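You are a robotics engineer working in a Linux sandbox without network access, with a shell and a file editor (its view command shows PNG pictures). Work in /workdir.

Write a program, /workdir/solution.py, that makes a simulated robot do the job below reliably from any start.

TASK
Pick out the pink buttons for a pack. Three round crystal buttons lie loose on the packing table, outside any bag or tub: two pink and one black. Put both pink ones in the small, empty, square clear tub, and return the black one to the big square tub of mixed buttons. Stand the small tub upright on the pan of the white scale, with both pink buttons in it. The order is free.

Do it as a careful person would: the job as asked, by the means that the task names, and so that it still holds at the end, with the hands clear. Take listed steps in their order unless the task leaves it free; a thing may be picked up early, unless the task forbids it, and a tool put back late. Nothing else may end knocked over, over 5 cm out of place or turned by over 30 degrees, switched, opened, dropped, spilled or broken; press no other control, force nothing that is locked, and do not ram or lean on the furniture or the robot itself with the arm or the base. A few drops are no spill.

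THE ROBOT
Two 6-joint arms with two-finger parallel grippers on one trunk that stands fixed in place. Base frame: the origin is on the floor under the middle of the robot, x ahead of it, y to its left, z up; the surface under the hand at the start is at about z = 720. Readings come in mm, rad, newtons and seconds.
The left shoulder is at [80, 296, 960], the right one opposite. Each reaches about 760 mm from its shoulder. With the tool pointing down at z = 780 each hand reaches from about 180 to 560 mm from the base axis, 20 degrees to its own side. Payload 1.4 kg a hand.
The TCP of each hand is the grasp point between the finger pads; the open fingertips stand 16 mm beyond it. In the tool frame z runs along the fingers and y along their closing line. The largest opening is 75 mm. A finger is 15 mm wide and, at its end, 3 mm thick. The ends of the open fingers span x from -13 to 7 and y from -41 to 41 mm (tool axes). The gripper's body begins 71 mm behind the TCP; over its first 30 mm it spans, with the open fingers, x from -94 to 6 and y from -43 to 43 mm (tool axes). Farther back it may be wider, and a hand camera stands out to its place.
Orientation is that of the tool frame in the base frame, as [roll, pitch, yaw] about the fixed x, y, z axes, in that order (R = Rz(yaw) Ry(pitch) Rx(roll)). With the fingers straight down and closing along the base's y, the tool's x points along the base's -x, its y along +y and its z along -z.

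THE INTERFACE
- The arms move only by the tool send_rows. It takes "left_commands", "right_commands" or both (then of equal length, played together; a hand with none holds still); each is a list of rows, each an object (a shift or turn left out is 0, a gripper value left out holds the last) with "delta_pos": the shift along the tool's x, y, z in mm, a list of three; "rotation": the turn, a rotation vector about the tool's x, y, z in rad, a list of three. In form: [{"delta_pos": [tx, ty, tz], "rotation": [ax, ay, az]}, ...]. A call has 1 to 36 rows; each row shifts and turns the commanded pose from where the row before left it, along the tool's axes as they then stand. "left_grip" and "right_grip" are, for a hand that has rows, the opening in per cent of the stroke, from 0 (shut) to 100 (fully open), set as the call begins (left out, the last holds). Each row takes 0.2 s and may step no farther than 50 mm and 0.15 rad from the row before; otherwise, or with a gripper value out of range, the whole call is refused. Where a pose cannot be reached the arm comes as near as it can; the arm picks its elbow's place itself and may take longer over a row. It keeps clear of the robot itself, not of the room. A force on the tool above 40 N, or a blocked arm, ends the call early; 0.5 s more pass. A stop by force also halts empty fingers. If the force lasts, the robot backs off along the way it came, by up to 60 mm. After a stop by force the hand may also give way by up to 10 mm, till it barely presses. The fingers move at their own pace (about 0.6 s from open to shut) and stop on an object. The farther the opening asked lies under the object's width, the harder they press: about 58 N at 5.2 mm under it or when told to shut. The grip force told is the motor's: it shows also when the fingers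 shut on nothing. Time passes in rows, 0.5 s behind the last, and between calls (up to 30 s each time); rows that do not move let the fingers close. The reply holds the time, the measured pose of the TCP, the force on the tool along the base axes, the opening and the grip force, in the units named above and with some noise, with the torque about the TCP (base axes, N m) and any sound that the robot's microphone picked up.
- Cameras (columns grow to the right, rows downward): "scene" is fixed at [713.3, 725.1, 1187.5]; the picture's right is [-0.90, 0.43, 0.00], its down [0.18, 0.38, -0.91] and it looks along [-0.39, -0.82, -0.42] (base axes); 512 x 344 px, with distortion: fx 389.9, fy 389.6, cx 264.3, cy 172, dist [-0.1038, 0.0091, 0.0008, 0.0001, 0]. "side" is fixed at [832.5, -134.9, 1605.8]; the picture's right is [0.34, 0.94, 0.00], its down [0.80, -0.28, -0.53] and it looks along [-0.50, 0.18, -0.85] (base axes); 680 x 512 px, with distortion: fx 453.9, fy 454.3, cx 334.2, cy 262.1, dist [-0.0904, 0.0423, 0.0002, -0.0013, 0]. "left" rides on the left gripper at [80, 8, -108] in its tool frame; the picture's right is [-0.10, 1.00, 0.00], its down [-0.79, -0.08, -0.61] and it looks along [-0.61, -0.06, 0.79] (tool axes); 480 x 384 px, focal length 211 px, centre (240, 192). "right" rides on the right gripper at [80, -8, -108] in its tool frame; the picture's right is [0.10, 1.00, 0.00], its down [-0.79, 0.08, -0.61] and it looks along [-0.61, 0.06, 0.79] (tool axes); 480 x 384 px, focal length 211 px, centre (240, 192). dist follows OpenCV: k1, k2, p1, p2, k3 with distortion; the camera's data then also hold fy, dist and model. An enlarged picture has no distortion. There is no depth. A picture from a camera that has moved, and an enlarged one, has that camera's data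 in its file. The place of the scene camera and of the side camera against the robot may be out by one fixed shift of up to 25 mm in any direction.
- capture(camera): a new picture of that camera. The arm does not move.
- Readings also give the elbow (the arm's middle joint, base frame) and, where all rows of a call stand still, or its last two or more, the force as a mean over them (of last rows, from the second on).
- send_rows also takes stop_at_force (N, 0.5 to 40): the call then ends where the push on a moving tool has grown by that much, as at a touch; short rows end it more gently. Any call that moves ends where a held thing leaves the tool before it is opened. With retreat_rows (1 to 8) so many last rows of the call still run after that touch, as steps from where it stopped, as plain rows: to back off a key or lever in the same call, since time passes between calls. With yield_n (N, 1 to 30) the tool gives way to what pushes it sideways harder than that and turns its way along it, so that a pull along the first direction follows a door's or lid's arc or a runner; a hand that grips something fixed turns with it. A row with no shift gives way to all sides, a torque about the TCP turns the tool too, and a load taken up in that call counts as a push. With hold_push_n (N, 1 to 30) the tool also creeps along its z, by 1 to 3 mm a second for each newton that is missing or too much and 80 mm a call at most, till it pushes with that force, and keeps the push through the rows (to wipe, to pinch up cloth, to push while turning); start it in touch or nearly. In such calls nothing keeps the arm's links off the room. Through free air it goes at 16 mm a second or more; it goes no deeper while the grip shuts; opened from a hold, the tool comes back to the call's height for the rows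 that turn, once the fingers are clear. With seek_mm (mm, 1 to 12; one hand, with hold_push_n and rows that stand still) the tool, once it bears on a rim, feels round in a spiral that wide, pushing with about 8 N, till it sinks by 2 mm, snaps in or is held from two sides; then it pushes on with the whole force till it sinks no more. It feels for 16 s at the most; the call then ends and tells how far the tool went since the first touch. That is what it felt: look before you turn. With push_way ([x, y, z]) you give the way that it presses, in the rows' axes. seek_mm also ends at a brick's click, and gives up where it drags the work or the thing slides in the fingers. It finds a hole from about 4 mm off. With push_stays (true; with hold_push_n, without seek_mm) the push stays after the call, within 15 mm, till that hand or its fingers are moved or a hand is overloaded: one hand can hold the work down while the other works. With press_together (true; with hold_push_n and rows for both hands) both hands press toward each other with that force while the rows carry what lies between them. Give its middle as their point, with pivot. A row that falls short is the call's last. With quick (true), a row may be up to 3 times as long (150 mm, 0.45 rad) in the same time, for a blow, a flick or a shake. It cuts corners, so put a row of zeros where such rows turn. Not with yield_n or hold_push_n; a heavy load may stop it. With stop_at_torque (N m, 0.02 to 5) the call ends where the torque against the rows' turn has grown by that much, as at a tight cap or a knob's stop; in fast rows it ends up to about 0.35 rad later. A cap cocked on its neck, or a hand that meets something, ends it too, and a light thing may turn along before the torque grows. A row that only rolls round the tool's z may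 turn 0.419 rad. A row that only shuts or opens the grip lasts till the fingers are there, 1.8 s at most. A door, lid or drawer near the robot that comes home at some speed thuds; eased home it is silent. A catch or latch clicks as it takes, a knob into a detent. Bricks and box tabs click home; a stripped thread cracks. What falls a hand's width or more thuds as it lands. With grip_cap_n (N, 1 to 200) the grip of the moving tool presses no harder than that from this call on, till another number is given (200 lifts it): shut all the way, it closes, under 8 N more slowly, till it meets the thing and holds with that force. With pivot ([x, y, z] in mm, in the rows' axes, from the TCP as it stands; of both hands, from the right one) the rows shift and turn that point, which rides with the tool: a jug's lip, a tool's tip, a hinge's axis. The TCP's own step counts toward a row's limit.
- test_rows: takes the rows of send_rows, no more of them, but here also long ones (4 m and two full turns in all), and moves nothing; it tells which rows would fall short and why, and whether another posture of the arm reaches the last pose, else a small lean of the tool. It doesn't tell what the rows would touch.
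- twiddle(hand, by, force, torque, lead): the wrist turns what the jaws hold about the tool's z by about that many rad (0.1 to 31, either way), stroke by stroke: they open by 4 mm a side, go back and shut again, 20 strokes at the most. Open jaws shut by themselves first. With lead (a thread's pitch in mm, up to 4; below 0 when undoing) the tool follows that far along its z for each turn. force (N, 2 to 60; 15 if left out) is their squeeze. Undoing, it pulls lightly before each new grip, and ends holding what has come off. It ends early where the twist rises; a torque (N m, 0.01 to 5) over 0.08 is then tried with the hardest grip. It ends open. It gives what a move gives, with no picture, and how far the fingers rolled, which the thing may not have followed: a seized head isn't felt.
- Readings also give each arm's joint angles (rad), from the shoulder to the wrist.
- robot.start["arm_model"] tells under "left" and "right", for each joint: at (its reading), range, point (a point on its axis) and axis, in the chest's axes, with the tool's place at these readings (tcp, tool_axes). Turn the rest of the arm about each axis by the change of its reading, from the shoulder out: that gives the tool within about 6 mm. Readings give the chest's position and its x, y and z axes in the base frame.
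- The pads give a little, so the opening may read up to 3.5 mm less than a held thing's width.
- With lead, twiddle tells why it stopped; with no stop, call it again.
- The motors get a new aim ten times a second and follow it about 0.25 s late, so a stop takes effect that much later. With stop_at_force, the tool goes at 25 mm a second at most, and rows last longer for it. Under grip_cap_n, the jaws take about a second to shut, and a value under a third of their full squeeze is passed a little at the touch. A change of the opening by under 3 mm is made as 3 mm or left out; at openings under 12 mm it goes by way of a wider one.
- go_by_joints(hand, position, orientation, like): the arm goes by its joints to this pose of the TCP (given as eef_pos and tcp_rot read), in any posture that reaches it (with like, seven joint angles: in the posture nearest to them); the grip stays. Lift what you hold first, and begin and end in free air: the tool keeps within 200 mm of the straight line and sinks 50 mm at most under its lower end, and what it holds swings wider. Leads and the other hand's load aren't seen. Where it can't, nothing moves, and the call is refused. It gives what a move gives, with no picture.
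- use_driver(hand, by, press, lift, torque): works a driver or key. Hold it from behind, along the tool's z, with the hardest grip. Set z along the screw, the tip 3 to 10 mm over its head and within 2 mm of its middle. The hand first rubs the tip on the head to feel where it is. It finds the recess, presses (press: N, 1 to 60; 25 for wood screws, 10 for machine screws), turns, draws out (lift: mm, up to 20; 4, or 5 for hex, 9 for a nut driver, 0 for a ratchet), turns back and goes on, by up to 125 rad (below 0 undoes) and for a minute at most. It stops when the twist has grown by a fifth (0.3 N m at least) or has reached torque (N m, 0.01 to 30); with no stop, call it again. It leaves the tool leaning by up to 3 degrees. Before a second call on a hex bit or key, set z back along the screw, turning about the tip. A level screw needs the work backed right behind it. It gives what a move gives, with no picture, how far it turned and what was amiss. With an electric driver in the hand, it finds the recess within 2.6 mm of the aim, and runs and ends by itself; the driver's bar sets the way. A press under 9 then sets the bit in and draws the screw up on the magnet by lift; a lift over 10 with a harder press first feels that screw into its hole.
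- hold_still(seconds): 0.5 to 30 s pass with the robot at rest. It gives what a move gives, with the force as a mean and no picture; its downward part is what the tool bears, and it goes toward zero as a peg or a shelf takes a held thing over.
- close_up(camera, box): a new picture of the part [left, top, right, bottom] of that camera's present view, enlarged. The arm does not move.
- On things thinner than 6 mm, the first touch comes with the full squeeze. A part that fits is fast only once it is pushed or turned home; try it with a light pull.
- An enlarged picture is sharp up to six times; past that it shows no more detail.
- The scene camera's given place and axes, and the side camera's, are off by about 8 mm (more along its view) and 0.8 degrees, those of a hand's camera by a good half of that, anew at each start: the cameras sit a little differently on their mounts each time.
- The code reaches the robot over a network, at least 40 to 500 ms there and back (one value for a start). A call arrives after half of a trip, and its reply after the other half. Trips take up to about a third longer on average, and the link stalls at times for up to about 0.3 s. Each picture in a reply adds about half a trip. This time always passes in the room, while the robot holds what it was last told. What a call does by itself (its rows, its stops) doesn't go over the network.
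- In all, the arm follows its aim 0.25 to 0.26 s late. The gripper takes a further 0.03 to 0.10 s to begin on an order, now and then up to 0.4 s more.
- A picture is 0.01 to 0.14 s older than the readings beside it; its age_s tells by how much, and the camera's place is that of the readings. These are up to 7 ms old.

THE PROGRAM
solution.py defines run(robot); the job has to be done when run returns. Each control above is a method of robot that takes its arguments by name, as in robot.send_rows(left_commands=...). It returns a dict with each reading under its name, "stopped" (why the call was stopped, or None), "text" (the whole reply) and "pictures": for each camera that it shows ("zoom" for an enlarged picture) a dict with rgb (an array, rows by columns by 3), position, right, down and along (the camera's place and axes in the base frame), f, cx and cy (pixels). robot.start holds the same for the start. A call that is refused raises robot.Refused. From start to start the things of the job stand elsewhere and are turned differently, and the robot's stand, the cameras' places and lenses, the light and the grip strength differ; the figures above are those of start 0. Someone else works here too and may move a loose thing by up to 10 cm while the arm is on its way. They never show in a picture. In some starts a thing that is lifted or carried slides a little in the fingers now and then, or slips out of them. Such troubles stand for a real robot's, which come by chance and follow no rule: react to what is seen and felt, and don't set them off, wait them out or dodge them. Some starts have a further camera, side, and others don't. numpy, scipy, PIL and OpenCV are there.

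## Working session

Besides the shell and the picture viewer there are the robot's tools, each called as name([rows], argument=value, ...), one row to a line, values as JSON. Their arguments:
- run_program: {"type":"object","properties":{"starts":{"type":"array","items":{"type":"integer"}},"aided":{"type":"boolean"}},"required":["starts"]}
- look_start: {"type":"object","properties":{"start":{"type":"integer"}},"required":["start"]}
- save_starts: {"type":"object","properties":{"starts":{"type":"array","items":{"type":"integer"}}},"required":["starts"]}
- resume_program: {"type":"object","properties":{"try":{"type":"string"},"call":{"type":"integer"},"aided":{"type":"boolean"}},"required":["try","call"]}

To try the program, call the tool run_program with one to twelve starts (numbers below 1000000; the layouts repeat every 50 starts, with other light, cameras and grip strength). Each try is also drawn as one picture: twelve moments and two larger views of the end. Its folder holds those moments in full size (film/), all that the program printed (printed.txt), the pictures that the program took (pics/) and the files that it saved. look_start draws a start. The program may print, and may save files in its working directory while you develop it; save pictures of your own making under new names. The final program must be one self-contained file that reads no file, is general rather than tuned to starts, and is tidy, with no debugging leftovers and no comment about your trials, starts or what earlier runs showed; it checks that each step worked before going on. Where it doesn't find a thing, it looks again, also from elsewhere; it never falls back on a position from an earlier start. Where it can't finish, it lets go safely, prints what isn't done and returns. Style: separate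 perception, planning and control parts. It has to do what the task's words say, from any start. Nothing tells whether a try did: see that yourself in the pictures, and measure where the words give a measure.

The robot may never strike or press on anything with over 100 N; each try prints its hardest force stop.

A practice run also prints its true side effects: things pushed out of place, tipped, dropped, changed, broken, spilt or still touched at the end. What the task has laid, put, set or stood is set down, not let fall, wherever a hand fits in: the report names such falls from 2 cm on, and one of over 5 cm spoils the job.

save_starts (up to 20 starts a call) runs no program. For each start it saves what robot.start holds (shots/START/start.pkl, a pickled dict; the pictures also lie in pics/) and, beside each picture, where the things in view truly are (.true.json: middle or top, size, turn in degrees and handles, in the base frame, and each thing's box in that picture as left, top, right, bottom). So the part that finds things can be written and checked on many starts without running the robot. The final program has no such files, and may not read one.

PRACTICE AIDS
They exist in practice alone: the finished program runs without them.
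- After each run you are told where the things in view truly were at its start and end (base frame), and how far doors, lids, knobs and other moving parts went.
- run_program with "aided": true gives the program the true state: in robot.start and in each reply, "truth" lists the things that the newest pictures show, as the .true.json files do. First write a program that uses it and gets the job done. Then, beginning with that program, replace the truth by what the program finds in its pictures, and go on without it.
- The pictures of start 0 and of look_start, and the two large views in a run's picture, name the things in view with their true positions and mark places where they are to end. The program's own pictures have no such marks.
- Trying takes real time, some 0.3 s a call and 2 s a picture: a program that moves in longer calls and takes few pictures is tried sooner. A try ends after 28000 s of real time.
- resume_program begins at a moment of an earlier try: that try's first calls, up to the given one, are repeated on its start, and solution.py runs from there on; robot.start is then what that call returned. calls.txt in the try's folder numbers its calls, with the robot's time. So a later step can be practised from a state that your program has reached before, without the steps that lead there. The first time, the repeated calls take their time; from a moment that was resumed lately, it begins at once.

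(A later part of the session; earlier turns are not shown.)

```bash
cd /workdir; ls; wc -l src/*.py solution.py; cat build.sh
```

```text
__pycache__
build.sh
cal1.py
cal2.py
dbg.py
dev.py
ed.py
exp_lib.py
exp_main.py
exp_probe.py
exp_survey.py
grid.py
lg.sh
obs0.pkl
obs3.pkl
obs6.pkl
pics
pnp.py
runs
shots
solution.py
src
src_ctx2
src_ctx3
start0
sv.py
t1.py
t10.py
t11.py
t12.py
t13.py
t14.py
t15.py
t16.py
t17.py
t18.py
t19.py
t2.py
t20.py
t20b.py
t21.py
t22.py
t23.py
t24.py
t25.py
t26.py
t27.py
t3.py
t4.py
t5.py
t6.py
t7.py
t8.py
t9.py
truth.py
v
    26 src/a_head.py
   154 src/b_geometry.py
   112 src/c_view.py
   123 src/d_buttons.py
   236 src/e_outlines.py
   196 src/f_world.py
   190 src/g_plan.py
   122 src/m_arm.py
   321 src/n_job.py
  1547 solution.py
  3027 total
#!/bin/sh
cd /workdir; if [ "$1" = final ]; then cat src/[a-z]_*.py | grep -v '^ *NOTE(' > solution.py; else cat src/[a-z]_*.py dbg.py > solution.py; fi; python -m py_compile solution.py && wc -l solution.py
```

```bash
cd /workdir; cat src/a_head.py src/b_geometry.py src/c_view.py src/d_buttons.py
```

```text
"""Put the two loose pink buttons in the small tub, stand it on the scale, and return the black button.

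Lengths are in mm and angles in rad. The file has four parts: geometry, perception, planning and control.
"""
import itertools
from collections import Counter
from dataclasses import dataclass, replace

import cv2
import numpy as np
from scipy.ndimage import gaussian_filter1d, map_coordinates
from scipy.spatial.transform import Rotation

TABLE_Z = 720.0
BUTTON_RADIUS, BUTTON_HEIGHT = 7.0, 5.0
BUTTON_Z = TABLE_Z + BUTTON_HEIGHT / 2
FULL_OPENING = 75.0
UP = np.array([0.0, 0.0, 1.0])
SIDES = {"left": 1.0, "right": -1.0}
WORK_AREA = ((110.0, 860.0), (-480.0, 720.0))

# The end of a finger in the tool frame: its corner on the camera's side, and the corner opposite.
TOE = np.array([7.0, 0.0, 16.0])
HEEL = np.array([-5.0, 0.0, 16.0])


# ======================================================================================================
# Geometry
# ======================================================================================================

def turn(rotation_vector):
    return Rotation.from_rotvec(rotation_vector).as_matrix()


def rotation_between(source, target):
    """The rotation vector, in the base frame, that turns the axes `source` into `target`."""
    return Rotation.from_matrix(target @ np.swapaxes(source, -1, -2)).as_rotvec()


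def heading(angle):
    return np.stack([np.cos(angle), np.sin(angle), np.zeros_like(angle)], axis=-1)


def wrap(angle, period=2 * np.pi):
    return (angle + period / 2) % period - period / 2


def at_height(point, z):
    return np.array([point[0], point[1], z], float)


def flat_distance(a, b):
    return float(np.hypot(a[0] - b[0], a[1] - b[1]))


def apply(axes, vectors):
    return (axes @ np.asarray(vectors, float)[..., None])[..., 0]


# A pose is [x, y, z, yaw, tilt, roll]. At zero angles the fingers point down and the camera is behind them;
# yaw turns the hand to the left, tilt swings the fingers forward and roll swings them to the left.

def tool_axes(angles):
    angles = np.asarray(angles, float)
    euler = angles.reshape(-1, 3)[:, [0, 2, 1]] * [1, 1, -1]
    return Rotation.from_euler("ZXY", euler).as_matrix().reshape(*angles.shape, 3) * [-1, 1, -1]


def pose_of(position, axes):
    return np.r_[position, Rotation.from_matrix(axes * [-1, 1, -1]).as_euler("ZXY")[[0, 2, 1]] * [1, -1, 1]]


def pose_with(tool_point, place, angles):
    """The pose, with these angles, that brings a point of the tool to that place."""
    return np.concatenate([place - apply(tool_axes(angles), tool_point), angles], axis=-1)


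def carried(pose, tool_points):
    """Where points that ride with the tool are at that pose."""
    return tool_points @ np.swapaxes(tool_axes(pose[..., 3:]), -1, -2) + pose[..., None, :3]


def lowest_corner(pose):
    return min(carried(pose, np.array([TOE, HEEL])), key=lambda corner: corner[2])


def raised(pose, rise):
    return pose + np.multiply.outer(rise, np.eye(6)[2])


def withdrawn(pose, z):
    """The pose drawn back along the fingers until the TCP is at height z."""
    fingers = tool_axes(pose[..., 3:])[..., 2]
    shift = fingers * ((z - pose[..., 2]) / fingers[..., 2])[..., None]
    return np.concatenate([pose[..., :3] + shift, pose[..., 3:]], axis=-1)


def subdivided(path, stride):
    """The path in steps of at most `stride`; a turn counts as its arc at 360 mm."""
    poses = [path[0]]
    for start, end in zip(path, path[1:]):
        length = max(np.linalg.norm((end - start)[:3]), 360 * np.linalg.norm((end - start)[3:]))
        poses.extend(np.linspace(start, end, int(length / stride) + 2)[1:])
    return np.array(poses)


def picture_pose(picture):
    axes = np.array([picture["right"], picture["down"], picture["along"]], float).T
    return np.array(picture["position"], float), Rotation.from_matrix(axes).as_matrix()


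def tool_reading(reply, side):
    return np.array(reply[f"{side}_eef_pos"], float), Rotation.from_euler("xyz", reply[f"{side}_tcp_rot"]).as_matrix()


class ArmModel:
    """One arm's joints and camera, and the errors by which its readings differ from where it truly is.

    The errors are offsets of the six joints, shifts of the shoulder, the tool and the camera, and a turn of the camera.
    """
    ERROR_SPREAD = np.repeat([0.015, 0.015, 0.02, 0.04, 0.04, 0.04, 4.0, 5.0, 4.5, 0.008], [1] * 6 + [3] * 4)

    def __init__(self, start, side):
        model, chest = start["arm_model"][side], np.array(start["chest position"], float)
        self.side = side
        self.used = [j for j, axis in enumerate(model["axis"]) if np.any(axis)]
        axes = np.array(model["axis"], float)[self.used]
        self.axes = axes / np.linalg.norm(axes, axis=1, keepdims=True)
        self.points = np.array(model["point"], float)[self.used] + chest
        self.home = np.array(model["at"], float)[self.used]
        self.limits = np.array(model["range"], float)[self.used]
        self.home_tcp = np.array(model["tcp"], float) + chest
        self.home_axes = Rotation.from_matrix(np.array(model["tool_axes"]).T).as_matrix()
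        (tcp, tool), (lens, camera) = tool_reading(start, side), picture_pose(start["pictures"][side])
        self.mount_position, self.mount_axes = (lens - tcp) @ tool, tool.T @ camera
        self.errors = np.zeros(len(self.ERROR_SPREAD))

    def forward(self, joints):
        """For rows of joint angles: the TCP, the tool's axes, and each joint's axis and a point on it."""
        rotation, shift = np.eye(3)[None], np.zeros((len(joints), 3))
        axes, points = np.zeros((2, len(joints), 6, 3))
        for j in range(6):
            axes[:, j], points[:, j] = rotation @ self.axes[j], rotation @ self.points[j] + shift
            rotation = rotation @ turn(np.outer(joints[:, j] - self.home[j], self.axes[j]))
            shift = points[:, j] - rotation @ self.points[j]
        return rotation @ self.home_tcp + shift, rotation @ self.home_axes, axes, points

    def true_tool(self, joints, tcp, axes):
        """The true poses of the tool for rows of readings."""
        read_tcp, read_axes, _, _ = self.forward(joints)
        true_tcp, true_axes, _, _ = self.forward(joints + self.errors[:6])
        rotation = true_axes @ read_axes.transpose(0, 2, 1)
        return true_tcp + apply(rotation, tcp - read_tcp + axes @ self.errors[9:12]) + self.errors[6:9], rotation @ axes

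    def camera(self, tcp, axes):
        """The true pose of the camera for a true pose of the tool."""
        return tcp + axes @ (self.mount_position + self.errors[12:15]), axes @ self.mount_axes @ turn(self.errors[15:])

    def bearing(self, point):
        return np.arctan2(point[..., 1] - self.points[0, 1], point[..., 0] - self.points[0, 0])

    def inverse(self, poses):
        """For rows of true poses: the joint readings, and how far they stay from their limits (below 0: out of reach)."""
        axes = tool_axes(poses[:, 3:])
        positions = poses[:, :3] - self.errors[6:9] - axes @ self.errors[9:12]
        low, high = self.limits.T
        joints = np.tile([0.0, 0.5, 1.6, 0.8, np.pi / 2, 0.0], (len(positions), 1))
        joints[:, 0] = self.bearing(positions) * self.axes[0, 2]
        joints[:, 5] = -wrap(poses[:, 3] - self.bearing(positions)) * self.axes[0, 2]
        for _ in range(16):
            tcp, tool, joint_axes, points = self.forward(joints + self.errors[:6])
            error = np.hstack([positions - tcp, 200 * rotation_between(tool, axes)])
            jacobian = np.concatenate([np.cross(joint_axes, tcp[:, None] - points), 200 * joint_axes], axis=2)
            step = np.linalg.solve(jacobian @ jacobian.transpose(0, 2, 1) + 25 * np.eye(6), jacobian @ error[..., None])
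            joints = np.clip(joints + np.clip(step[..., 0], -0.4, 0.4), low, high)
        room = np.minimum(joints - low, high - joints)
        room[:, 2] = np.minimum(room[:, 2], joints[:, 2] - low[2] - 0.48)  # the elbow keeps a bend
        return joints, np.where(np.linalg.norm(error, axis=1) < 1.0, room.min(axis=1), -1.0)


# ======================================================================================================
# Perception
# ======================================================================================================

class View:
    """A picture and the pose of the camera that took it."""

    def __init__(self, picture):
        self.rgb = picture["rgb"]
        self.focal = np.array([picture["f"], picture.get("fy", picture["f"])], float)
        self.centre = np.array([picture["cx"], picture["cy"]], float) - 0.5
        self.position, self.axes = picture_pose(picture)
        self.free = np.ones(self.rgb.shape[:2], np.uint8)

    def project(self, points):
        local = (np.asarray(points, float) - self.position) @ self.axes
        return np.clip(local[..., :2] / np.maximum(local[..., 2:], 1e-3), -3, 3) * self.focal + self.centre

    def point_at(self, pixel, z):
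        ray = self.axes @ np.append((np.asarray(pixel) - self.centre) / self.focal, 1.0)
        return self.position + ray * (z - self.position[2]) / ray[2]

    def pixel_size(self, point):
        """The width on the table, across the line of sight, of one pixel at that point."""
        return max((point - self.position) @ self.axes[:, 2], 1.0) / self.focal[0]

    def sees(self, points):
        column, row = np.rint(self.project(points)).astype(int).T
        height, width = self.free.shape
        inside = (column >= 0) & (column < width) & (row >= 0) & (row < height)
        return inside & (self.free[row.clip(0, height - 1), column.clip(0, width - 1)] > 0)


class HandView(View):
    """A picture from a hand's camera, with the arm's readings at that moment and the gripper masked out."""

    def __init__(self, picture, model, joints, opening):
        super().__init__(picture)
        self.model, self.opening = model, opening
        tool = self.axes @ model.mount_axes.T
        self.reading = joints, self.position - tool @ model.mount_position, tool
        self.locate()

    def locate(self):
        """Take up the newest estimate of the arm's errors."""
        self.tcp, self.tool = (rows[0] for rows in self.model.true_tool(*(part[None] for part in self.reading)))
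        self.position, self.axes = self.model.camera(self.tcp, self.tool)
        self.free[:] = 1
        fingers = [part * [1, sign, 1] for sign in (-1, 1) for part in finger_parts(self.opening)]
        for part in fingers + [np.array(list(itertools.product((-94, 14), (-70, 70), (-62, -101))), float)]:
            hull = cv2.convexHull(np.rint(self.project(part @ self.tool.T + self.tcp)).astype(np.int32))
            cv2.fillConvexPoly(self.free, hull, 0)
            cv2.polylines(self.free, [hull], True, 0, int(0.04 * self.focal[0]))


def find_fingertips(pictures):
    """The pixels of the two toes, from like pictures over different backgrounds, or None."""
    greys = [cv2.GaussianBlur(picture["rgb"].astype(np.float32).mean(axis=2), (0, 0), 1.0) for picture in pictures]
    brightest = np.max([grey / np.percentile(grey, 85) for grey in greys], axis=0)
    dark = cv2.morphologyEx((brightest < 0.55).astype(np.uint8), cv2.MORPH_OPEN, np.ones((3, 3), np.uint8))
    labels = cv2.connectedComponents(dark)[1]
    tips = []
    for label in np.unique(labels[-3]):
        rows, columns = np.nonzero(labels == label)
        if label and len(rows) > 1500:
            tips.append((columns[rows < rows.min() + 4].mean(), rows.min() - 0.5))
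    return np.array(sorted(tips)) if len(tips) == 2 else None


def finger_parts(opening):
    """The finger on the tool's +y side, as the corners of two convex parts."""
    def section(z, back, thickness):
        return [(x, opening / 2 + y, z) for x in (7.0, back) for y in (0.0, thickness)]
    return [np.array(section(16, -5, 3) + section(-8, -23, 8)),
            np.array(section(-8, -23, 8) + section(-62, -94, 26))]


class Plan:
    """A view redrawn from above as if all it shows lay at height z; rows run along x and columns along y."""

    def __init__(self, view, region, z, step):
        (x0, x1), (y0, y1) = region
        self.origin, self.step, self.z = np.array([x0, y0], float), step, z
        x, y = np.meshgrid(np.arange(x0, x1, step), np.arange(y0, y1, step), indexing="ij")
        self.points = np.dstack([x, y, np.full_like(x, z)])
        self.pixels = view.project(self.points).astype(np.float32)
        self.rgb = self.sample(view.rgb)
        self.valid = cv2.remap(view.free, self.pixels, None, cv2.INTER_NEAREST) > 0

    def sample(self, image):
        return cv2.remap(image, self.pixels, None, cv2.INTER_LINEAR, borderMode=cv2.BORDER_REPLICATE)

    def point(self, row, column):
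        return np.append(self.origin + self.step * np.array([row, column]), self.z)


def around(point, radius):
    return (point[0] - radius, point[0] + radius), (point[1] - radius, point[1] + radius)


def log_image(rgb):
    return np.log(rgb.astype(np.float32) + 6.0)


def stitch(left, right):
    """Two enlarged pictures of neighbouring boxes as one, with their exposures matched at the seam."""
    seam_left, seam_right = left["rgb"][:, -2:].mean(axis=1) + 1, right["rgb"][:, :2].mean(axis=1) + 1
    gain = np.sqrt(np.median(seam_left / seam_right, axis=0))
    rgb = np.hstack([left["rgb"] / gain, right["rgb"] * gain]).clip(0, 255).astype(np.uint8)
    return dict(left, rgb=rgb)


# ---- Buttons -----------------------------------------------------------------------------------------

@dataclass
class Spot:
    """A small round thing seen lying by itself."""
    shape: "Shape"
    position: np.ndarray
    view: View
    pixel: np.ndarray


def button_outline(view, centre, count=36, grow=0.0):
    """Points of a button's silhouette as seen from the view, carried onto its middle plane, and their normals."""
    sight = centre - view.position
    slant = np.hypot(sight[0], sight[1]) / max(-sight[2], 1.0)
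    bearing = np.arctan2(sight[1], sight[0])
    angles = np.linspace(0, 2 * np.pi, count, endpoint=False)
    along = max(BUTTON_RADIUS + 0.9 * slant, 0.72 * BUTTON_RADIUS + BUTTON_HEIGHT / 2 * slant) + grow
    across = BUTTON_RADIUS + grow
    points = np.c_[along * np.cos(angles), across * np.sin(angles), np.zeros(count)]
    normals = np.c_[np.cos(angles) / along, np.sin(angles) / across, np.zeros(count)]
    normals /= np.linalg.norm(normals, axis=1, keepdims=True)
    return points @ turn(UP * bearing).T, normals @ turn(UP * bearing).T


def find_spots(view, region):
    """Pink or black discs of about a button's size that have bare table around them."""
    plan = Plan(view, region, BUTTON_Z, 1.0)
    image, ground = log_image(plan.rgb), log_image(cv2.medianBlur(plan.rgb, 45))
    change = image - ground
    evidence = np.maximum(-change[..., 1], 2.5 * (change[..., 0] - change[..., 1]))
    evidence = cv2.GaussianBlur(evidence, (0, 0), 3.0) * plan.valid
    peaks = (evidence > 0.2) & (evidence == cv2.dilate(evidence, np.ones((15, 15)))) & (ground[..., 1] > 3.5)
    spots = []
    for row, column in zip(*np.nonzero(peaks)):
        spot = examine_spot(view, plan.point(row, column))
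        if spot is not None and all(flat_distance(spot.position, other.position) > 8 for other in spots):
            spots.append(spot)
    return spots


def examine_spot(view, guess):
    """The spot at `guess`, if its shape, colour and surroundings are those of a loose button."""
    if view.pixel_size(guess) > 3.2 or view.position[2] - guess[2] < 0.25 * flat_distance(view.position, guess):
        return None
    patch = Plan(view, around(guess, 32), BUTTON_Z, 0.5)

    def disc(grow):
        corners = (button_outline(view, guess, grow=grow)[0] + guess)[:, :2] - patch.origin
        canvas = np.zeros(patch.valid.shape, np.uint8)
        return cv2.fillConvexPoly(canvas, np.rint(corners[:, ::-1] / patch.step).astype(np.int32), 1) > 0

    core, ring = disc(-1.0), disc(12.0) & ~disc(6.0)
    if not patch.valid[disc(2.0)].all() or patch.valid[ring].mean() < 0.6:
        return None
    ring &= patch.valid
    image = log_image(cv2.GaussianBlur(patch.rgb, (0, 0), 1.0))
    change = image - np.median(image[ring], axis=0)
    redness, dimming = change[..., 0] - change[..., 1], 1 - np.exp(change[..., 1])
    pink = np.percentile(redness[core], 70) > 0.13
    signal = redness if pink else dimming
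    level = np.percentile(signal[core], 75)
    mask = (signal > (0.35 if pink else 0.6) * level) & patch.valid
    labels = cv2.connectedComponents(mask.astype(np.uint8))[1]
    blob = np.isin(labels, labels[core & mask])
    tinted = np.ptp(change, axis=2) > 0.16
    if level < (0.13 if pink else 0.5) or (blob & ring).any() or (mask | tinted)[ring].mean() > 0.25:
        return None
    red, green, blue = np.median(change[blob], axis=0)
    if (blue - green < 0.03 or blue > red + 0.03) if pink else np.ptp([red, green, blue]) > 0.3:
        return None
    moments = cv2.moments(cv2.convexHull(cv2.findNonZero(blob.astype(np.uint8))))
    if moments["m00"] < 100 or blob.sum() < 0.6 * moments["m00"]:
        return None
    spread = np.array([[moments["mu02"], moments["mu11"]], [moments["mu11"], moments["mu20"]]]) / moments["m00"]
    expected = np.cov(button_outline(view, guess)[0][:, :2].T, bias=True) / 2 / patch.step ** 2
    narrow, wide = np.sqrt(np.sort(np.linalg.eigvals(np.linalg.solve(expected, spread)).real))
    if narrow < 0.65 or wide > 1.7 or wide > 1.5 * narrow:
        return None
    position = patch.point(moments["m01"] / moments["m00"], moments["m10"] / moments["m00"])
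    return Spot(PINK if pink else BLACK, position, view, view.project(position))


def fit_button(view, guess, shape, reach, sizes=(1.0,)):
    """The place near `guess`, and the relative size, at which a button's silhouette best fits; and how well."""
    image = log_image(view.rgb)
    signal = image[..., 0] - image[..., 1] if shape is PINK else -image.mean(axis=2)
    outline, normals = button_outline(view, guess)
    gap = max(0.5, 0.9 * view.pixel_size(guess))
    signal = cv2.GaussianBlur(signal, (0, 0), max(0.6, 0.5 * gap / view.pixel_size(guess)))
    contrast = 0.2 if shape is PINK else 0.6

    def scores(centres, scales):
        edge = centres[:, None] + scales[:, None, None] * outline
        inner, outer = (map_coordinates(signal, np.moveaxis(view.project(edge + sign * gap * normals), -1, 0)[::-1],
                                        order=1, mode="nearest") for sign in (-1, 1))
        return np.tanh((inner - outer) / contrast).mean(axis=1)

    best, size = np.array(guess, float), 1.0
    for span, step in ((reach, 0.8), (0.8, 0.2)):
        shifts = np.arange(-span, span + step / 2, step)
        tried = sizes if step > 0.5 or len(sizes) == 1 else size + np.arange(-0.04, 0.05, 0.02)
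        grid = np.array(list(itertools.product(shifts, shifts, tried)))
        values = scores(best + grid * [1, 1, 0], grid[:, 2])
        best, size = best + grid[values.argmax()] * [1, 1, 0], grid[values.argmax(), 2]
    return best, size, values.max()


def pinks_in(view, tub):
    """The places, in the tub's frame, of the pink buttons on its floor."""
    plan = Plan(view, around(tub.position, 75), tub.position[2] + BUTTON_HEIGHT, 0.5)
    floor = (tub.outside(plan.points) < -4) & plan.valid
    image = log_image(cv2.GaussianBlur(plan.rgb, (0, 0), 1.5))
    redness = image[..., 0] - image[..., 1]
    redness -= np.median(redness[floor])
    mask = floor & (redness > max(0.09, 0.35 * np.percentile(redness[floor], 99)))
    mask = cv2.morphologyEx(mask.astype(np.uint8), cv2.MORPH_CLOSE, np.ones((9, 9), np.uint8))
    _, _, stats, centres = cv2.connectedComponentsWithStats(mask)
    one = cv2.contourArea(button_outline(view, tub.position)[0][:, :2].astype(np.float32)) / plan.step ** 2
    return [tub.local(plan.point(row, column)) for area, (column, row) in zip(stats[1:, cv2.CC_STAT_AREA], centres[1:])
            for _ in range(int(area / one + 0.55))]
```

```bash
cd /workdir; cat src/e_outlines.py src/f_world.py
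```

```text
# ---- Tubs and scale ----------------------------------------------------------------------------------

@dataclass(frozen=True)
class Loop:
    """A level rectangle with rounded corners, in the frame of the thing that it belongs to."""
    length: float
    width: float
    corner: float
    height: float
    centre: tuple = (0.0, 0.0)
    near_side_only: bool = False

    def trace(self, count):
        """Evenly spaced points along the loop and the outward normals there."""
        angles = np.linspace(0, 2 * np.pi, 160, endpoint=False) + np.pi / 160
        normals = np.c_[np.cos(angles), np.sin(angles)]
        dense = np.sign(normals) * (np.array([self.length, self.width]) / 2 - self.corner) + self.corner * normals
        dense, normals = np.vstack([dense, dense[:1]]), np.vstack([normals, normals[:1]])
        run = np.r_[0, np.cumsum(np.linalg.norm(np.diff(dense, axis=0), axis=1))]
        at = (np.arange(count) + 0.5) * run[-1] / count
        x, y, u, v = (np.interp(at, run, column) for column in np.hstack([dense, normals]).T)
        return np.c_[x + self.centre[0], y + self.centre[1], np.full(count, self.height)], np.c_[u, v, np.zeros(count)]


# How well an amount of speckle suits a thing's inside, as the points of a curve.
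PLAIN, HEAPED, EITHER = ((0.2, 0.5), (1, 0)), ((0.25, 0.5), (0, 1)), ((0, 1), (1, 1))


@dataclass(frozen=True)
class Shape:
    """A kind of thing: its lines (first the upper edge), the turn after which it looks the same, the slope of its
    walls, the height at which a button comes to lie in it, how speckled it is inside, and a dark mark on it."""
    name: str
    loops: tuple
    period: float
    draft: float = 0.0
    bed: float = 0.0
    filling: tuple = PLAIN
    mark: Loop = None

    def trace(self, eye=(0.0, 0.0, 0.0)):
        """The points and normals of the lines that show to an eye at that place in the thing's frame."""
        parts = []
        for loop in self.loops:
            points, normals = loop.trace(64 if loop.length > 100 else 32)
            shows = (((eye - points) * normals).sum(axis=1) > 70) | (not loop.near_side_only)
            parts.append((points[shows], normals[shows]))
        return tuple(map(np.vstack, zip(*parts)))


SMALL_TUB = Shape("small tub", (Loop(109, 109, 17, 49), Loop(87, 87, 8, 2)), np.pi / 2, 0.23, 5.0)
BIG_TUB = Shape("big tub", (Loop(183, 195, 14, 67), Loop(165, 177, 8, 1, near_side_only=True)), np.pi, 0.13, 17.0, HEAPED)
OBLONG_TUB = Shape("oblong tub", (Loop(185, 129, 14, 49),), np.pi, 0.2, filling=EITHER)
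TARE_KEY, DISPLAY = Loop(18, 18, 9, 19, (-86, -55)), Loop(24, 60, 2, 18, (-86, 0))
PAN_CENTRE = np.array([18.0, 0.0, 18.0])
SCALE = Shape("scale", (Loop(220, 170, 20, 17), DISPLAY, TARE_KEY), 2 * np.pi, mark=TARE_KEY)
PINK, BLACK = (Shape(f"{colour} button", (Loop(14, 14, 7, BUTTON_HEIGHT),), np.pi) for colour in ("pink", "black"))


@dataclass(eq=False)
class Thing:
    """A shape standing on the table."""
    shape: Shape
    position: np.ndarray
    yaw: float = 0.0

    def place(self, points):
        return np.asarray(points, float) @ turn(UP * self.yaw).T + self.position

    def local(self, points):
        return (np.asarray(points, float) - self.position) @ turn(UP * self.yaw)

    def outside(self, points):
        """The level distance of points from the upper edge: negative inside it."""
        edge = self.shape.loops[0]
        beyond = np.abs(self.local(points)[..., :2]) - (np.array([edge.length, edge.width]) / 2 - edge.corner)
        return np.linalg.norm(np.maximum(beyond, 0), axis=-1) + np.minimum(beyond.max(axis=-1), 0) - edge.corner

    def walls(self):
        """Points all over the walls."""
        rim, outward = self.shape.loops[0].trace(40)
        depths = np.linspace(0, self.shape.loops[0].height, 4)
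        return self.place(np.vstack([rim - depth * (UP + self.shape.draft * outward) for depth in depths]))

    def contains(self, point):
        return self.outside(point) < -10 and point[2] < self.position[2] + self.shape.loops[0].height

    def stands_like(self, other, radius, angle):
        turned = wrap(self.yaw - other.yaw, self.shape.period if self.shape.mark else np.pi / 2)
        return self.shape is other.shape and flat_distance(self.position, other.position) < radius and abs(turned) < angle

    def distance(self, points, hollow=False):
        """The distance of points from the thing as a solid, or from its walls alone."""
        above = points[..., 2] - self.position[2] - self.shape.loops[0].height
        beside = self.outside(points) - self.shape.draft * np.minimum(above, 0)
        beside = np.abs(beside) if hollow else beside
        return np.where(above > 0, np.hypot(np.maximum(beside, 0), above), np.maximum(beside, above))


@dataclass(eq=False)
class Match:
    """A thing fitted to a view: points of the thing, and the pixel and normal of the line that each lies on."""
    thing: Thing
    view: View
    score: float
    points: np.ndarray
    pixels: np.ndarray
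    normals: np.ndarray


class Texture:
    """Per pixel of a view: `lines`, whose modulus tells how cleanly a line runs there and whose argument is twice
    the angle of its normal, and `speckle`, which is near 1 in a heap of buttons and 0 on plain things."""

    def __init__(self, view):
        self.grey = cv2.GaussianBlur(log_image(view.rgb).mean(axis=2), (0, 0), 1.0)
        gradient = cv2.Sobel(self.grey, cv2.CV_32F, 1, 0) + 1j * cv2.Sobel(self.grey, cv2.CV_32F, 0, 1)
        parts = (gradient ** 2).real, (gradient ** 2).imag, np.abs(gradient) ** 2
        real, imaginary, energy = (cv2.GaussianBlur(part, (0, 0), 2.0) for part in parts)
        floor = 3 * np.percentile(energy[view.free > 0], 25) + 2e-4
        self.lines = (real + 1j * imaginary) / (energy + floor) * view.free
        real, imaginary, energy = (cv2.GaussianBlur(part, (0, 0), 3.0) for part in parts)
        disorder = energy - np.hypot(real, imaginary)
        self.speckle = disorder / (disorder + floor + 0.01)


def propose_outlines(view, texture, shape, region, ground):
    """The places and turns at which four straight lines best suit the sides of the shape's upper edge."""
    edge = shape.loops[0]
    step = 1.0 + edge.width / 100
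    plan = Plan(view, region, ground + edge.height, step)
    sampled = plan.sample(texture.lines.real) + 1j * plan.sample(texture.lines.imag)
    normal = np.dstack([np.cos(np.angle(sampled) / 2), np.sin(np.angle(sampled) / 2)])
    along_x, along_y = ((change * normal).sum(axis=2) for change in np.gradient(plan.pixels, axis=(0, 1)))
    level = np.abs(sampled) * np.exp(2j * np.arctan2(along_y, along_x))
    size, middle = int(np.hypot(*level.shape)), (np.array(level.shape[::-1]) - 1) / 2
    window = (int(0.7 * edge.width / step),) * 2
    share = cv2.blur(plan.valid.astype(np.float32), window)
    speckle = cv2.blur(plan.sample(texture.speckle) * plan.valid, window) / (share + 1e-3)
    filling = np.minimum(np.interp(speckle, *shape.filling), share > 0.3).astype(np.float32)
    found = []
    for yaw in np.arange(0, min(shape.period, np.pi), np.radians(4)):
        spin = np.array([[np.cos(yaw), np.sin(yaw)], [-np.sin(yaw), np.cos(yaw)]])
        to_plan = np.c_[spin, middle - spin @ [size / 2, size / 2]]
        facing = (level * np.exp(-2j * yaw)).real
        sides = []
        for axis, (reach, span) in enumerate(((edge.length, edge.width), (edge.width, edge.length))):
            evidence = np.where(plan.valid, np.abs(level) * (np.maximum(facing * (1 - 2 * axis), 0)
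                                                             / (np.abs(level) + 1e-6)) ** 6, 0.3).astype(np.float32)
            evidence = cv2.warpAffine(evidence, to_plan, (size, size), flags=cv2.WARP_INVERSE_MAP)
            straight, slack = int((span - 2 * edge.corner) / step) | 1, int(0.04 * reach / step) * 2 + 1
            evidence = cv2.blur(evidence, (1, straight) if axis else (straight, 1))
            evidence = cv2.dilate(evidence, np.ones((1, slack) if axis else (slack, 1)))
            sides += [np.roll(evidence, sign * round(reach / 2 / step), axis) for sign in (-1, 1)]
        score = cv2.blur(np.prod(np.array(sides) + 0.05, axis=0), (3, 3))
        score *= cv2.warpAffine(filling, to_plan, (size, size), flags=cv2.WARP_INVERSE_MAP)
        for _ in range(2):
            _, best, _, peak = cv2.minMaxLoc(score)
            column, row = to_plan @ [*peak, 1]
            found.append((best, Thing(shape, at_height(plan.point(row, column), ground), yaw)))
            cv2.circle(score, peak, 15, 0, -1)
    chosen = []
    for _, thing in sorted(found, key=lambda item: -item[0]):
        if all(flat_distance(thing.position, other.position) > 20 or abs(wrap(thing.yaw - other.yaw, np.pi / 2)) > 0.2
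               for other in chosen):
            chosen.append(thing)
    return chosen[:5]


def fit_outline(view, texture, thing, looseness=1.0):
    """Move the thing onto the lines near it. It may also rise and lean a little, since the camera's pose is unsure."""
    model, normals = thing.shape.trace(thing.local(view.position))
    spread = np.array([8.0, 8.0, 0.08, 8.0, 0.04, 0.04]) * looseness

    def posed(change, points):
        lean = turn([change[4], change[5], change[2]])
        return (thing.place(points) - thing.position) @ lean.T + thing.position + change[[0, 1, 3]]

    pixels = view.project(thing.place(model))
    tangents = view.project(thing.place(model + np.cross(UP, normals))) - pixels
    across = tangents[:, ::-1] * [1, -1] / np.maximum(np.linalg.norm(tangents, axis=1, keepdims=True), 1e-6)
    slopes = np.array([((view.project(posed(0.1 * change, model)) - pixels) * across).sum(axis=1) * 10
                       for change in np.diag(spread)])
    reach = int(25 / view.pixel_size(thing.position)) + 2
    probes = np.moveaxis(pixels[:, None] + np.arange(-reach, reach + 1)[:, None] * across[:, None], -1, 0)[::-1]
    sampled = map_coordinates(texture.lines, probes, order=1) * ((across @ [1, -1j]) ** 2)[:, None]
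    profiles = np.abs(sampled) * np.maximum(np.cos(np.angle(sampled)), 0) ** 4
    if thing.shape.filling is HEAPED:  # the far rim stands clear of the heap, whose own edge must not pass for it
        far = ((thing.local(view.position) - model) * normals).sum(axis=1) < -40
        profiles[far] *= 1 - map_coordinates(texture.speckle, probes[:, far], order=1)
    seen = view.sees(thing.place(model))
    if seen.mean() < 0.4:
        return None

    def support(changes, blur):
        smooth = gaussian_filter1d(profiles[seen], blur / view.pixel_size(thing.position), axis=1)
        columns = changes @ slopes[:, seen] + reach
        return map_coordinates(smooth, [np.broadcast_to(np.arange(seen.sum()), columns.shape), columns], order=1)

    best, moves = np.zeros(6), np.array(list(itertools.product((0, -1, 1), repeat=6)))
    for stride in (0.5, 0.5, 0.5, 0.25, 0.25, 0.25, 0.12, 0.12, 0.06, 0.06):
        changes = best + stride * moves
        values = support(changes, max(1.0, 5 * stride)).mean(axis=1) - 0.01 * (changes[:, 3:] ** 2).sum(axis=1)
        best = changes[values.argmax()]
    fits = np.zeros(len(model))
    fits[seen] = support(best[None], 0.5)[0]
    change, good = best * spread, fits > 0.4
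    fitted = Thing(thing.shape, thing.position + [change[0], change[1], 0.0], thing.yaw + change[2])
    score = np.where(seen, fits, 0.25).mean() - 0.01 * (best[3:] ** 2).sum()

    def read(image, points, percentile=50):
        points = posed(change, points)
        values = map_coordinates(image, view.project(points).T[::-1], order=1)[view.sees(points)]
        return np.percentile(values, percentile) if len(values) > 0.3 * len(points) else np.nan

    interior = np.vstack([model[:64] * [size, size, 0.7] for size in (0.15, 0.35, 0.55)])
    if not np.max(np.interp(read(texture.speckle, interior, (25, 50)), *thing.shape.filling)) > 0.5:
        return None
    if thing.shape.mark:
        rim, outward = thing.shape.mark.trace(16)
        if not read(texture.grey, rim + 5 * outward) - read(texture.grey, rim - 3 * outward) > 0.25:
            score *= 0.5
    return Match(fitted, view, score, model[good], view.project(posed(change, model[good])), across[good])


def find_outline(view, texture, shape, region, looseness=1.0, ground=TABLE_Z):
    """The best fits of a shape in a view, best first."""
    matches = []
    for proposal in propose_outlines(view, texture, shape, region, ground):
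        turns = np.arange(0, shape.period - 0.1, np.pi if shape.mark else np.pi / 2)
        fits = [fit_outline(view, texture, Thing(shape, proposal.position, proposal.yaw + extra), looseness)
                for extra in turns]
        matches += sorted(filter(None, fits), key=lambda match: -match.score)[:1]
    return sorted(matches, key=lambda match: -match.score)


# ---- What is known of the table ----------------------------------------------------------------------

def spot_match(spot):
    thing = Thing(spot.shape, at_height(spot.position, TABLE_Z))
    return Match(thing, spot.view, 1.0, np.tile([0, 0, BUTTON_HEIGHT / 2], (2, 1)), np.tile(spot.pixel, (2, 1)), np.eye(2))


def support(group):
    return sum(match.score - 0.5 for match in group)


def groups_of(matches, radius):
    """The matches sorted into groups that show one thing each, once per view; the best supported come first."""
    def members(seed):
        return list({match.view: match for match in left if match.thing.stands_like(seed.thing, radius, 0.25)}.values())

    groups, left = [], sorted(matches, key=lambda match: match.score)
    while left:
        groups.append(max(map(members, left[::-1]), key=support))
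        left = [match for match in left if match not in groups[-1]]
    return groups


class World:
    """Where the things stand, worked out together with the errors of the arms from all that is seen and felt."""

    def __init__(self, models):
        self.models = models
        self.things = {}
        self.buttons = []
        self.matches = []
        self.fingertips = {}
        self.touches = {side: [] for side in models}

    def get(self, shape):
        return next((thing for thing in [*self.things.values(), *self.buttons] if thing.shape is shape), None)

    def forget(self, thing):
        self.things = {shape: other for shape, other in self.things.items() if other is not thing}
        self.buttons = [other for other in self.buttons if other is not thing]

    def add_fingertips(self, view, pixels):
        toes = TOE + np.outer([-1, 1], [0, view.opening / 2 + 1.25, 0]) - [0, 0, 0.5]
        self.fingertips[view.model.side] = toes, (pixels - view.centre) / view.focal

    def add_touch(self, view):
        """Count a view that was taken with the fingers' ends on the table."""
        self.touches[view.model.side].append(view.reading)
        self.adjust()

    def adjust(self):
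        """Least squares over the things' places and the arms' errors, with little weight on what disagrees."""
        things = list(dict.fromkeys(match.thing for match in self.matches))
        models = list(self.models.values())
        parts = [self._residuals(model, things) for model in models]
        spread = np.concatenate([model.ERROR_SPREAD for model in models] + [[100.0, 100.0, 1.0]] * len(things))
        places = np.array([(*thing.position[:2], thing.yaw) for thing in things]).ravel()
        state = np.concatenate([model.errors for model in models] + [places])
        prior = np.concatenate([np.zeros(len(state) - len(places)), places])
        group = np.concatenate([labels + 1000 * index for index, (_, labels) in enumerate(parts)])

        def residuals(values):
            *errors, where = np.split(values, len(ArmModel.ERROR_SPREAD) * np.arange(1, len(models) + 1))
            for model, own in zip(models, errors):
                model.errors = own
            return np.concatenate([function(where.reshape(-1, 3)) for function, _ in parts])

        for tolerance in (12, 6, 3, 2, 2):
            error = residuals(state)
            weight = (1 + np.bincount(group, error ** 2)[group] / tolerance ** 2) ** -0.5
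            slopes = np.array([(residuals(state + 1e-3 * change) - error) * 1e3 * weight for change in np.diag(spread)])
            pull = slopes @ (error * weight) + (state - prior) / spread
            state = state - spread * np.linalg.solve(slopes @ slopes.T + np.eye(len(state)), pull)
        residuals(state)
        for thing, (x, y, yaw) in zip(things, state[len(state) - len(places):].reshape(-1, 3)):
            thing.position, thing.yaw = np.array([x, y, thing.position[2]]), yaw

    def _residuals(self, model, things):
        """One arm's misfits, in units of their noise, as a function of the things' places; and their groups."""
        matches = [match for match in self.matches if match.view.model is model]
        touches = self.touches[model.side]
        toes, toe_rays = self.fingertips.get(model.side, (np.zeros((0, 3)), np.zeros((0, 2))))
        if not matches:
            return lambda places: np.zeros(0), np.zeros(0, int)
        readings = [np.array(column) for column in zip(*[match.view.reading for match in matches], *touches)]
        counts = np.array([len(match.points) for match in matches])
        owner = np.repeat(np.arange(len(matches)), counts)
        which = np.array([things.index(match.thing) for match in matches])[owner]
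        height = np.array([match.thing.position[2] for match in matches])[owner]
        points, normals = (np.vstack([getattr(match, name) for match in matches]) for name in ("points", "normals"))
        rays = np.vstack([(match.pixels - match.view.centre) / match.view.focal for match in matches])
        distance = np.array([np.linalg.norm(match.view.position - match.thing.position) for match in matches])
        weight = (distance / (0.3 + 0.005 * distance) * np.sqrt(np.minimum(6 / counts, 1)))[owner]

        def function(places):
            tcp, tool = model.true_tool(*readings)
            lens, camera = model.camera(tcp[:len(matches)], tool[:len(matches)])
            placed = apply(turn(np.outer(places[:, 2], UP))[which], points) + np.c_[places[which, :2], height]
            seen = apply(camera.transpose(0, 2, 1)[owner], placed - lens[owner])
            mount, mount_axes = model.camera(np.zeros(3), np.eye(3))
            tips = (toes - mount) @ mount_axes
            return np.concatenate([((seen[:, :2] / seen[:, 2:] - rays) * normals).sum(axis=1) * weight,
                                   (tcp[:, 2] + np.minimum(tool @ TOE, tool @ HEEL)[:, 2] - TABLE_Z)[len(matches):],
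                                   (tips[:, :2] / tips[:, 2:] - toe_rays).ravel() * 700])

        return function, np.r_[owner, len(matches) + np.arange(len(touches) + toe_rays.size)]

    def is_loose(self, spot, margin=0.0):
        """Whether the spot lies on the bare table: not on the scale, in a tub or behind the heap."""
        sight = spot.view.position - spot.position
        line = spot.position + np.outer(np.linspace(0, 30, 6) / sight[2], sight)
        return all(thing.outside(line if shape is BIG_TUB else line[:1]).min() > margin - (0 if shape is SCALE else 10)
                   for shape, thing in self.things.items())

    def is_vacant(self, thing):
        """Whether the thing could stand there: clear of the others, or on the scale."""
        return all((other.outside(thing.position) < 40) == (shape is SCALE and thing.position[2] > TABLE_Z)
                   for shape, other in self.things.items())

    def take_survey(self, views, wanted):
        """Find all things afresh in views that cover the table, ever more strictly as the arms' errors become known.

        `wanted` tells how many loose buttons of each kind there should be.
        """
        textures = {view: Texture(view) for view in views}
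        spots = [spot for view in views for spot in find_spots(view, WORK_AREA)]
        self.things, earlier = {}, [match for match in self.matches if match.view not in views]
        for looseness, radius, search in ((1.0, 65, True), (0.7, 45, True), (0.5, 30, False), (0.4, 25, False)):
            known, self.things, self.matches = self.things, {}, list(earlier)
            for view in views:
                view.locate()
            for shape in (SCALE, SMALL_TUB, BIG_TUB) + ((OBLONG_TUB,) if known else ()):
                found = [fit_outline(view, textures[view], known[shape], looseness) for view in views if shape in known]
                grounds = [(WORK_AREA, TABLE_Z)]
                if shape is SMALL_TUB and SCALE in self.things:
                    grounds.append((around(self.things[SCALE].position, 190), TABLE_Z + PAN_CENTRE[2]))
                for view, (region, ground) in itertools.product(views if search else (), grounds):
                    fits = find_outline(view, textures[view], shape, region, looseness, ground)
                    found += [match for match in fits if self.is_vacant(match.thing)][:2]
                groups = groups_of([match for match in found if match and match.score > 0.53], radius)
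                if groups and len(groups[0]) > 1 and support(groups[0]) > 0.15:
                    self.things[shape] = self._adopt(groups[0])
            for spot in spots:
                spot.position = spot.view.point_at(spot.pixel, BUTTON_Z)
            groups = groups_of([spot_match(spot) for spot in spots if self.is_loose(spot, radius - 30)], radius)
            self.buttons = [self._adopt(group) for shape, count in wanted.items()
                            for group in [group for group in groups if group[0].thing.shape is shape][:count]]
            self.adjust()

    def sight(self, view, thing):
        """Find a thing again near its last place, and learn from it; False if it does not show."""
        match = self._seek(view, thing)
        if match is None:
            return False
        self._attach(match, thing)
        self.adjust()
        view.locate()
        now = (self._seek(view, thing) or match).thing
        if not now.stands_like(thing, 5, 0.08):
            former = replace(thing)
            for earlier in self.matches[:-1]:
                earlier.thing = former if earlier.thing is thing else earlier.thing
            thing.position = now.position
            thing.yaw += wrap(now.yaw - thing.yaw, thing.shape.period if thing.shape.mark else np.pi / 2)
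        return True

    def _seek(self, view, thing):
        if thing in self.buttons:
            found = [spot_match(spot) for spot in find_spots(view, around(thing.position, 160))
                     if spot.shape is thing.shape and self.is_loose(spot)
                     and all(other is thing or flat_distance(spot.position, other.position) > 16 for other in self.buttons)]
            return min(found, key=lambda match: flat_distance(match.thing.position, thing.position), default=None)
        texture = Texture(view)
        found = [match for match in [fit_outline(view, texture, thing, 0.6)] if match and match.score > 0.55]
        if not found or found[0].score < 0.7:
            rivals = find_outline(view, texture, thing.shape, around(thing.position, 240), 0.6, thing.position[2])
            found += [match for match in rivals if match.score > 0.62]
        return max(found, key=lambda match: match.score, default=None)

    def _adopt(self, matches):
        thing = max(matches, key=lambda match: match.score).thing
        for match in matches:
            self._attach(match, thing)
        return thing

    def _attach(self, match, thing):
        """Count the match as a sight of this thing, whichever way round its symmetry let it be fitted."""
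        quarters = round((match.thing.yaw - thing.yaw) / (np.pi / 2))
        match.points = match.points @ turn(UP * quarters * np.pi / 2).T
        if quarters % 2:
            edge = thing.shape.loops[0]
            match.points = match.points * [edge.length / edge.width, edge.width / edge.length, 1]
        match.thing = thing
        self.matches.append(match)
```

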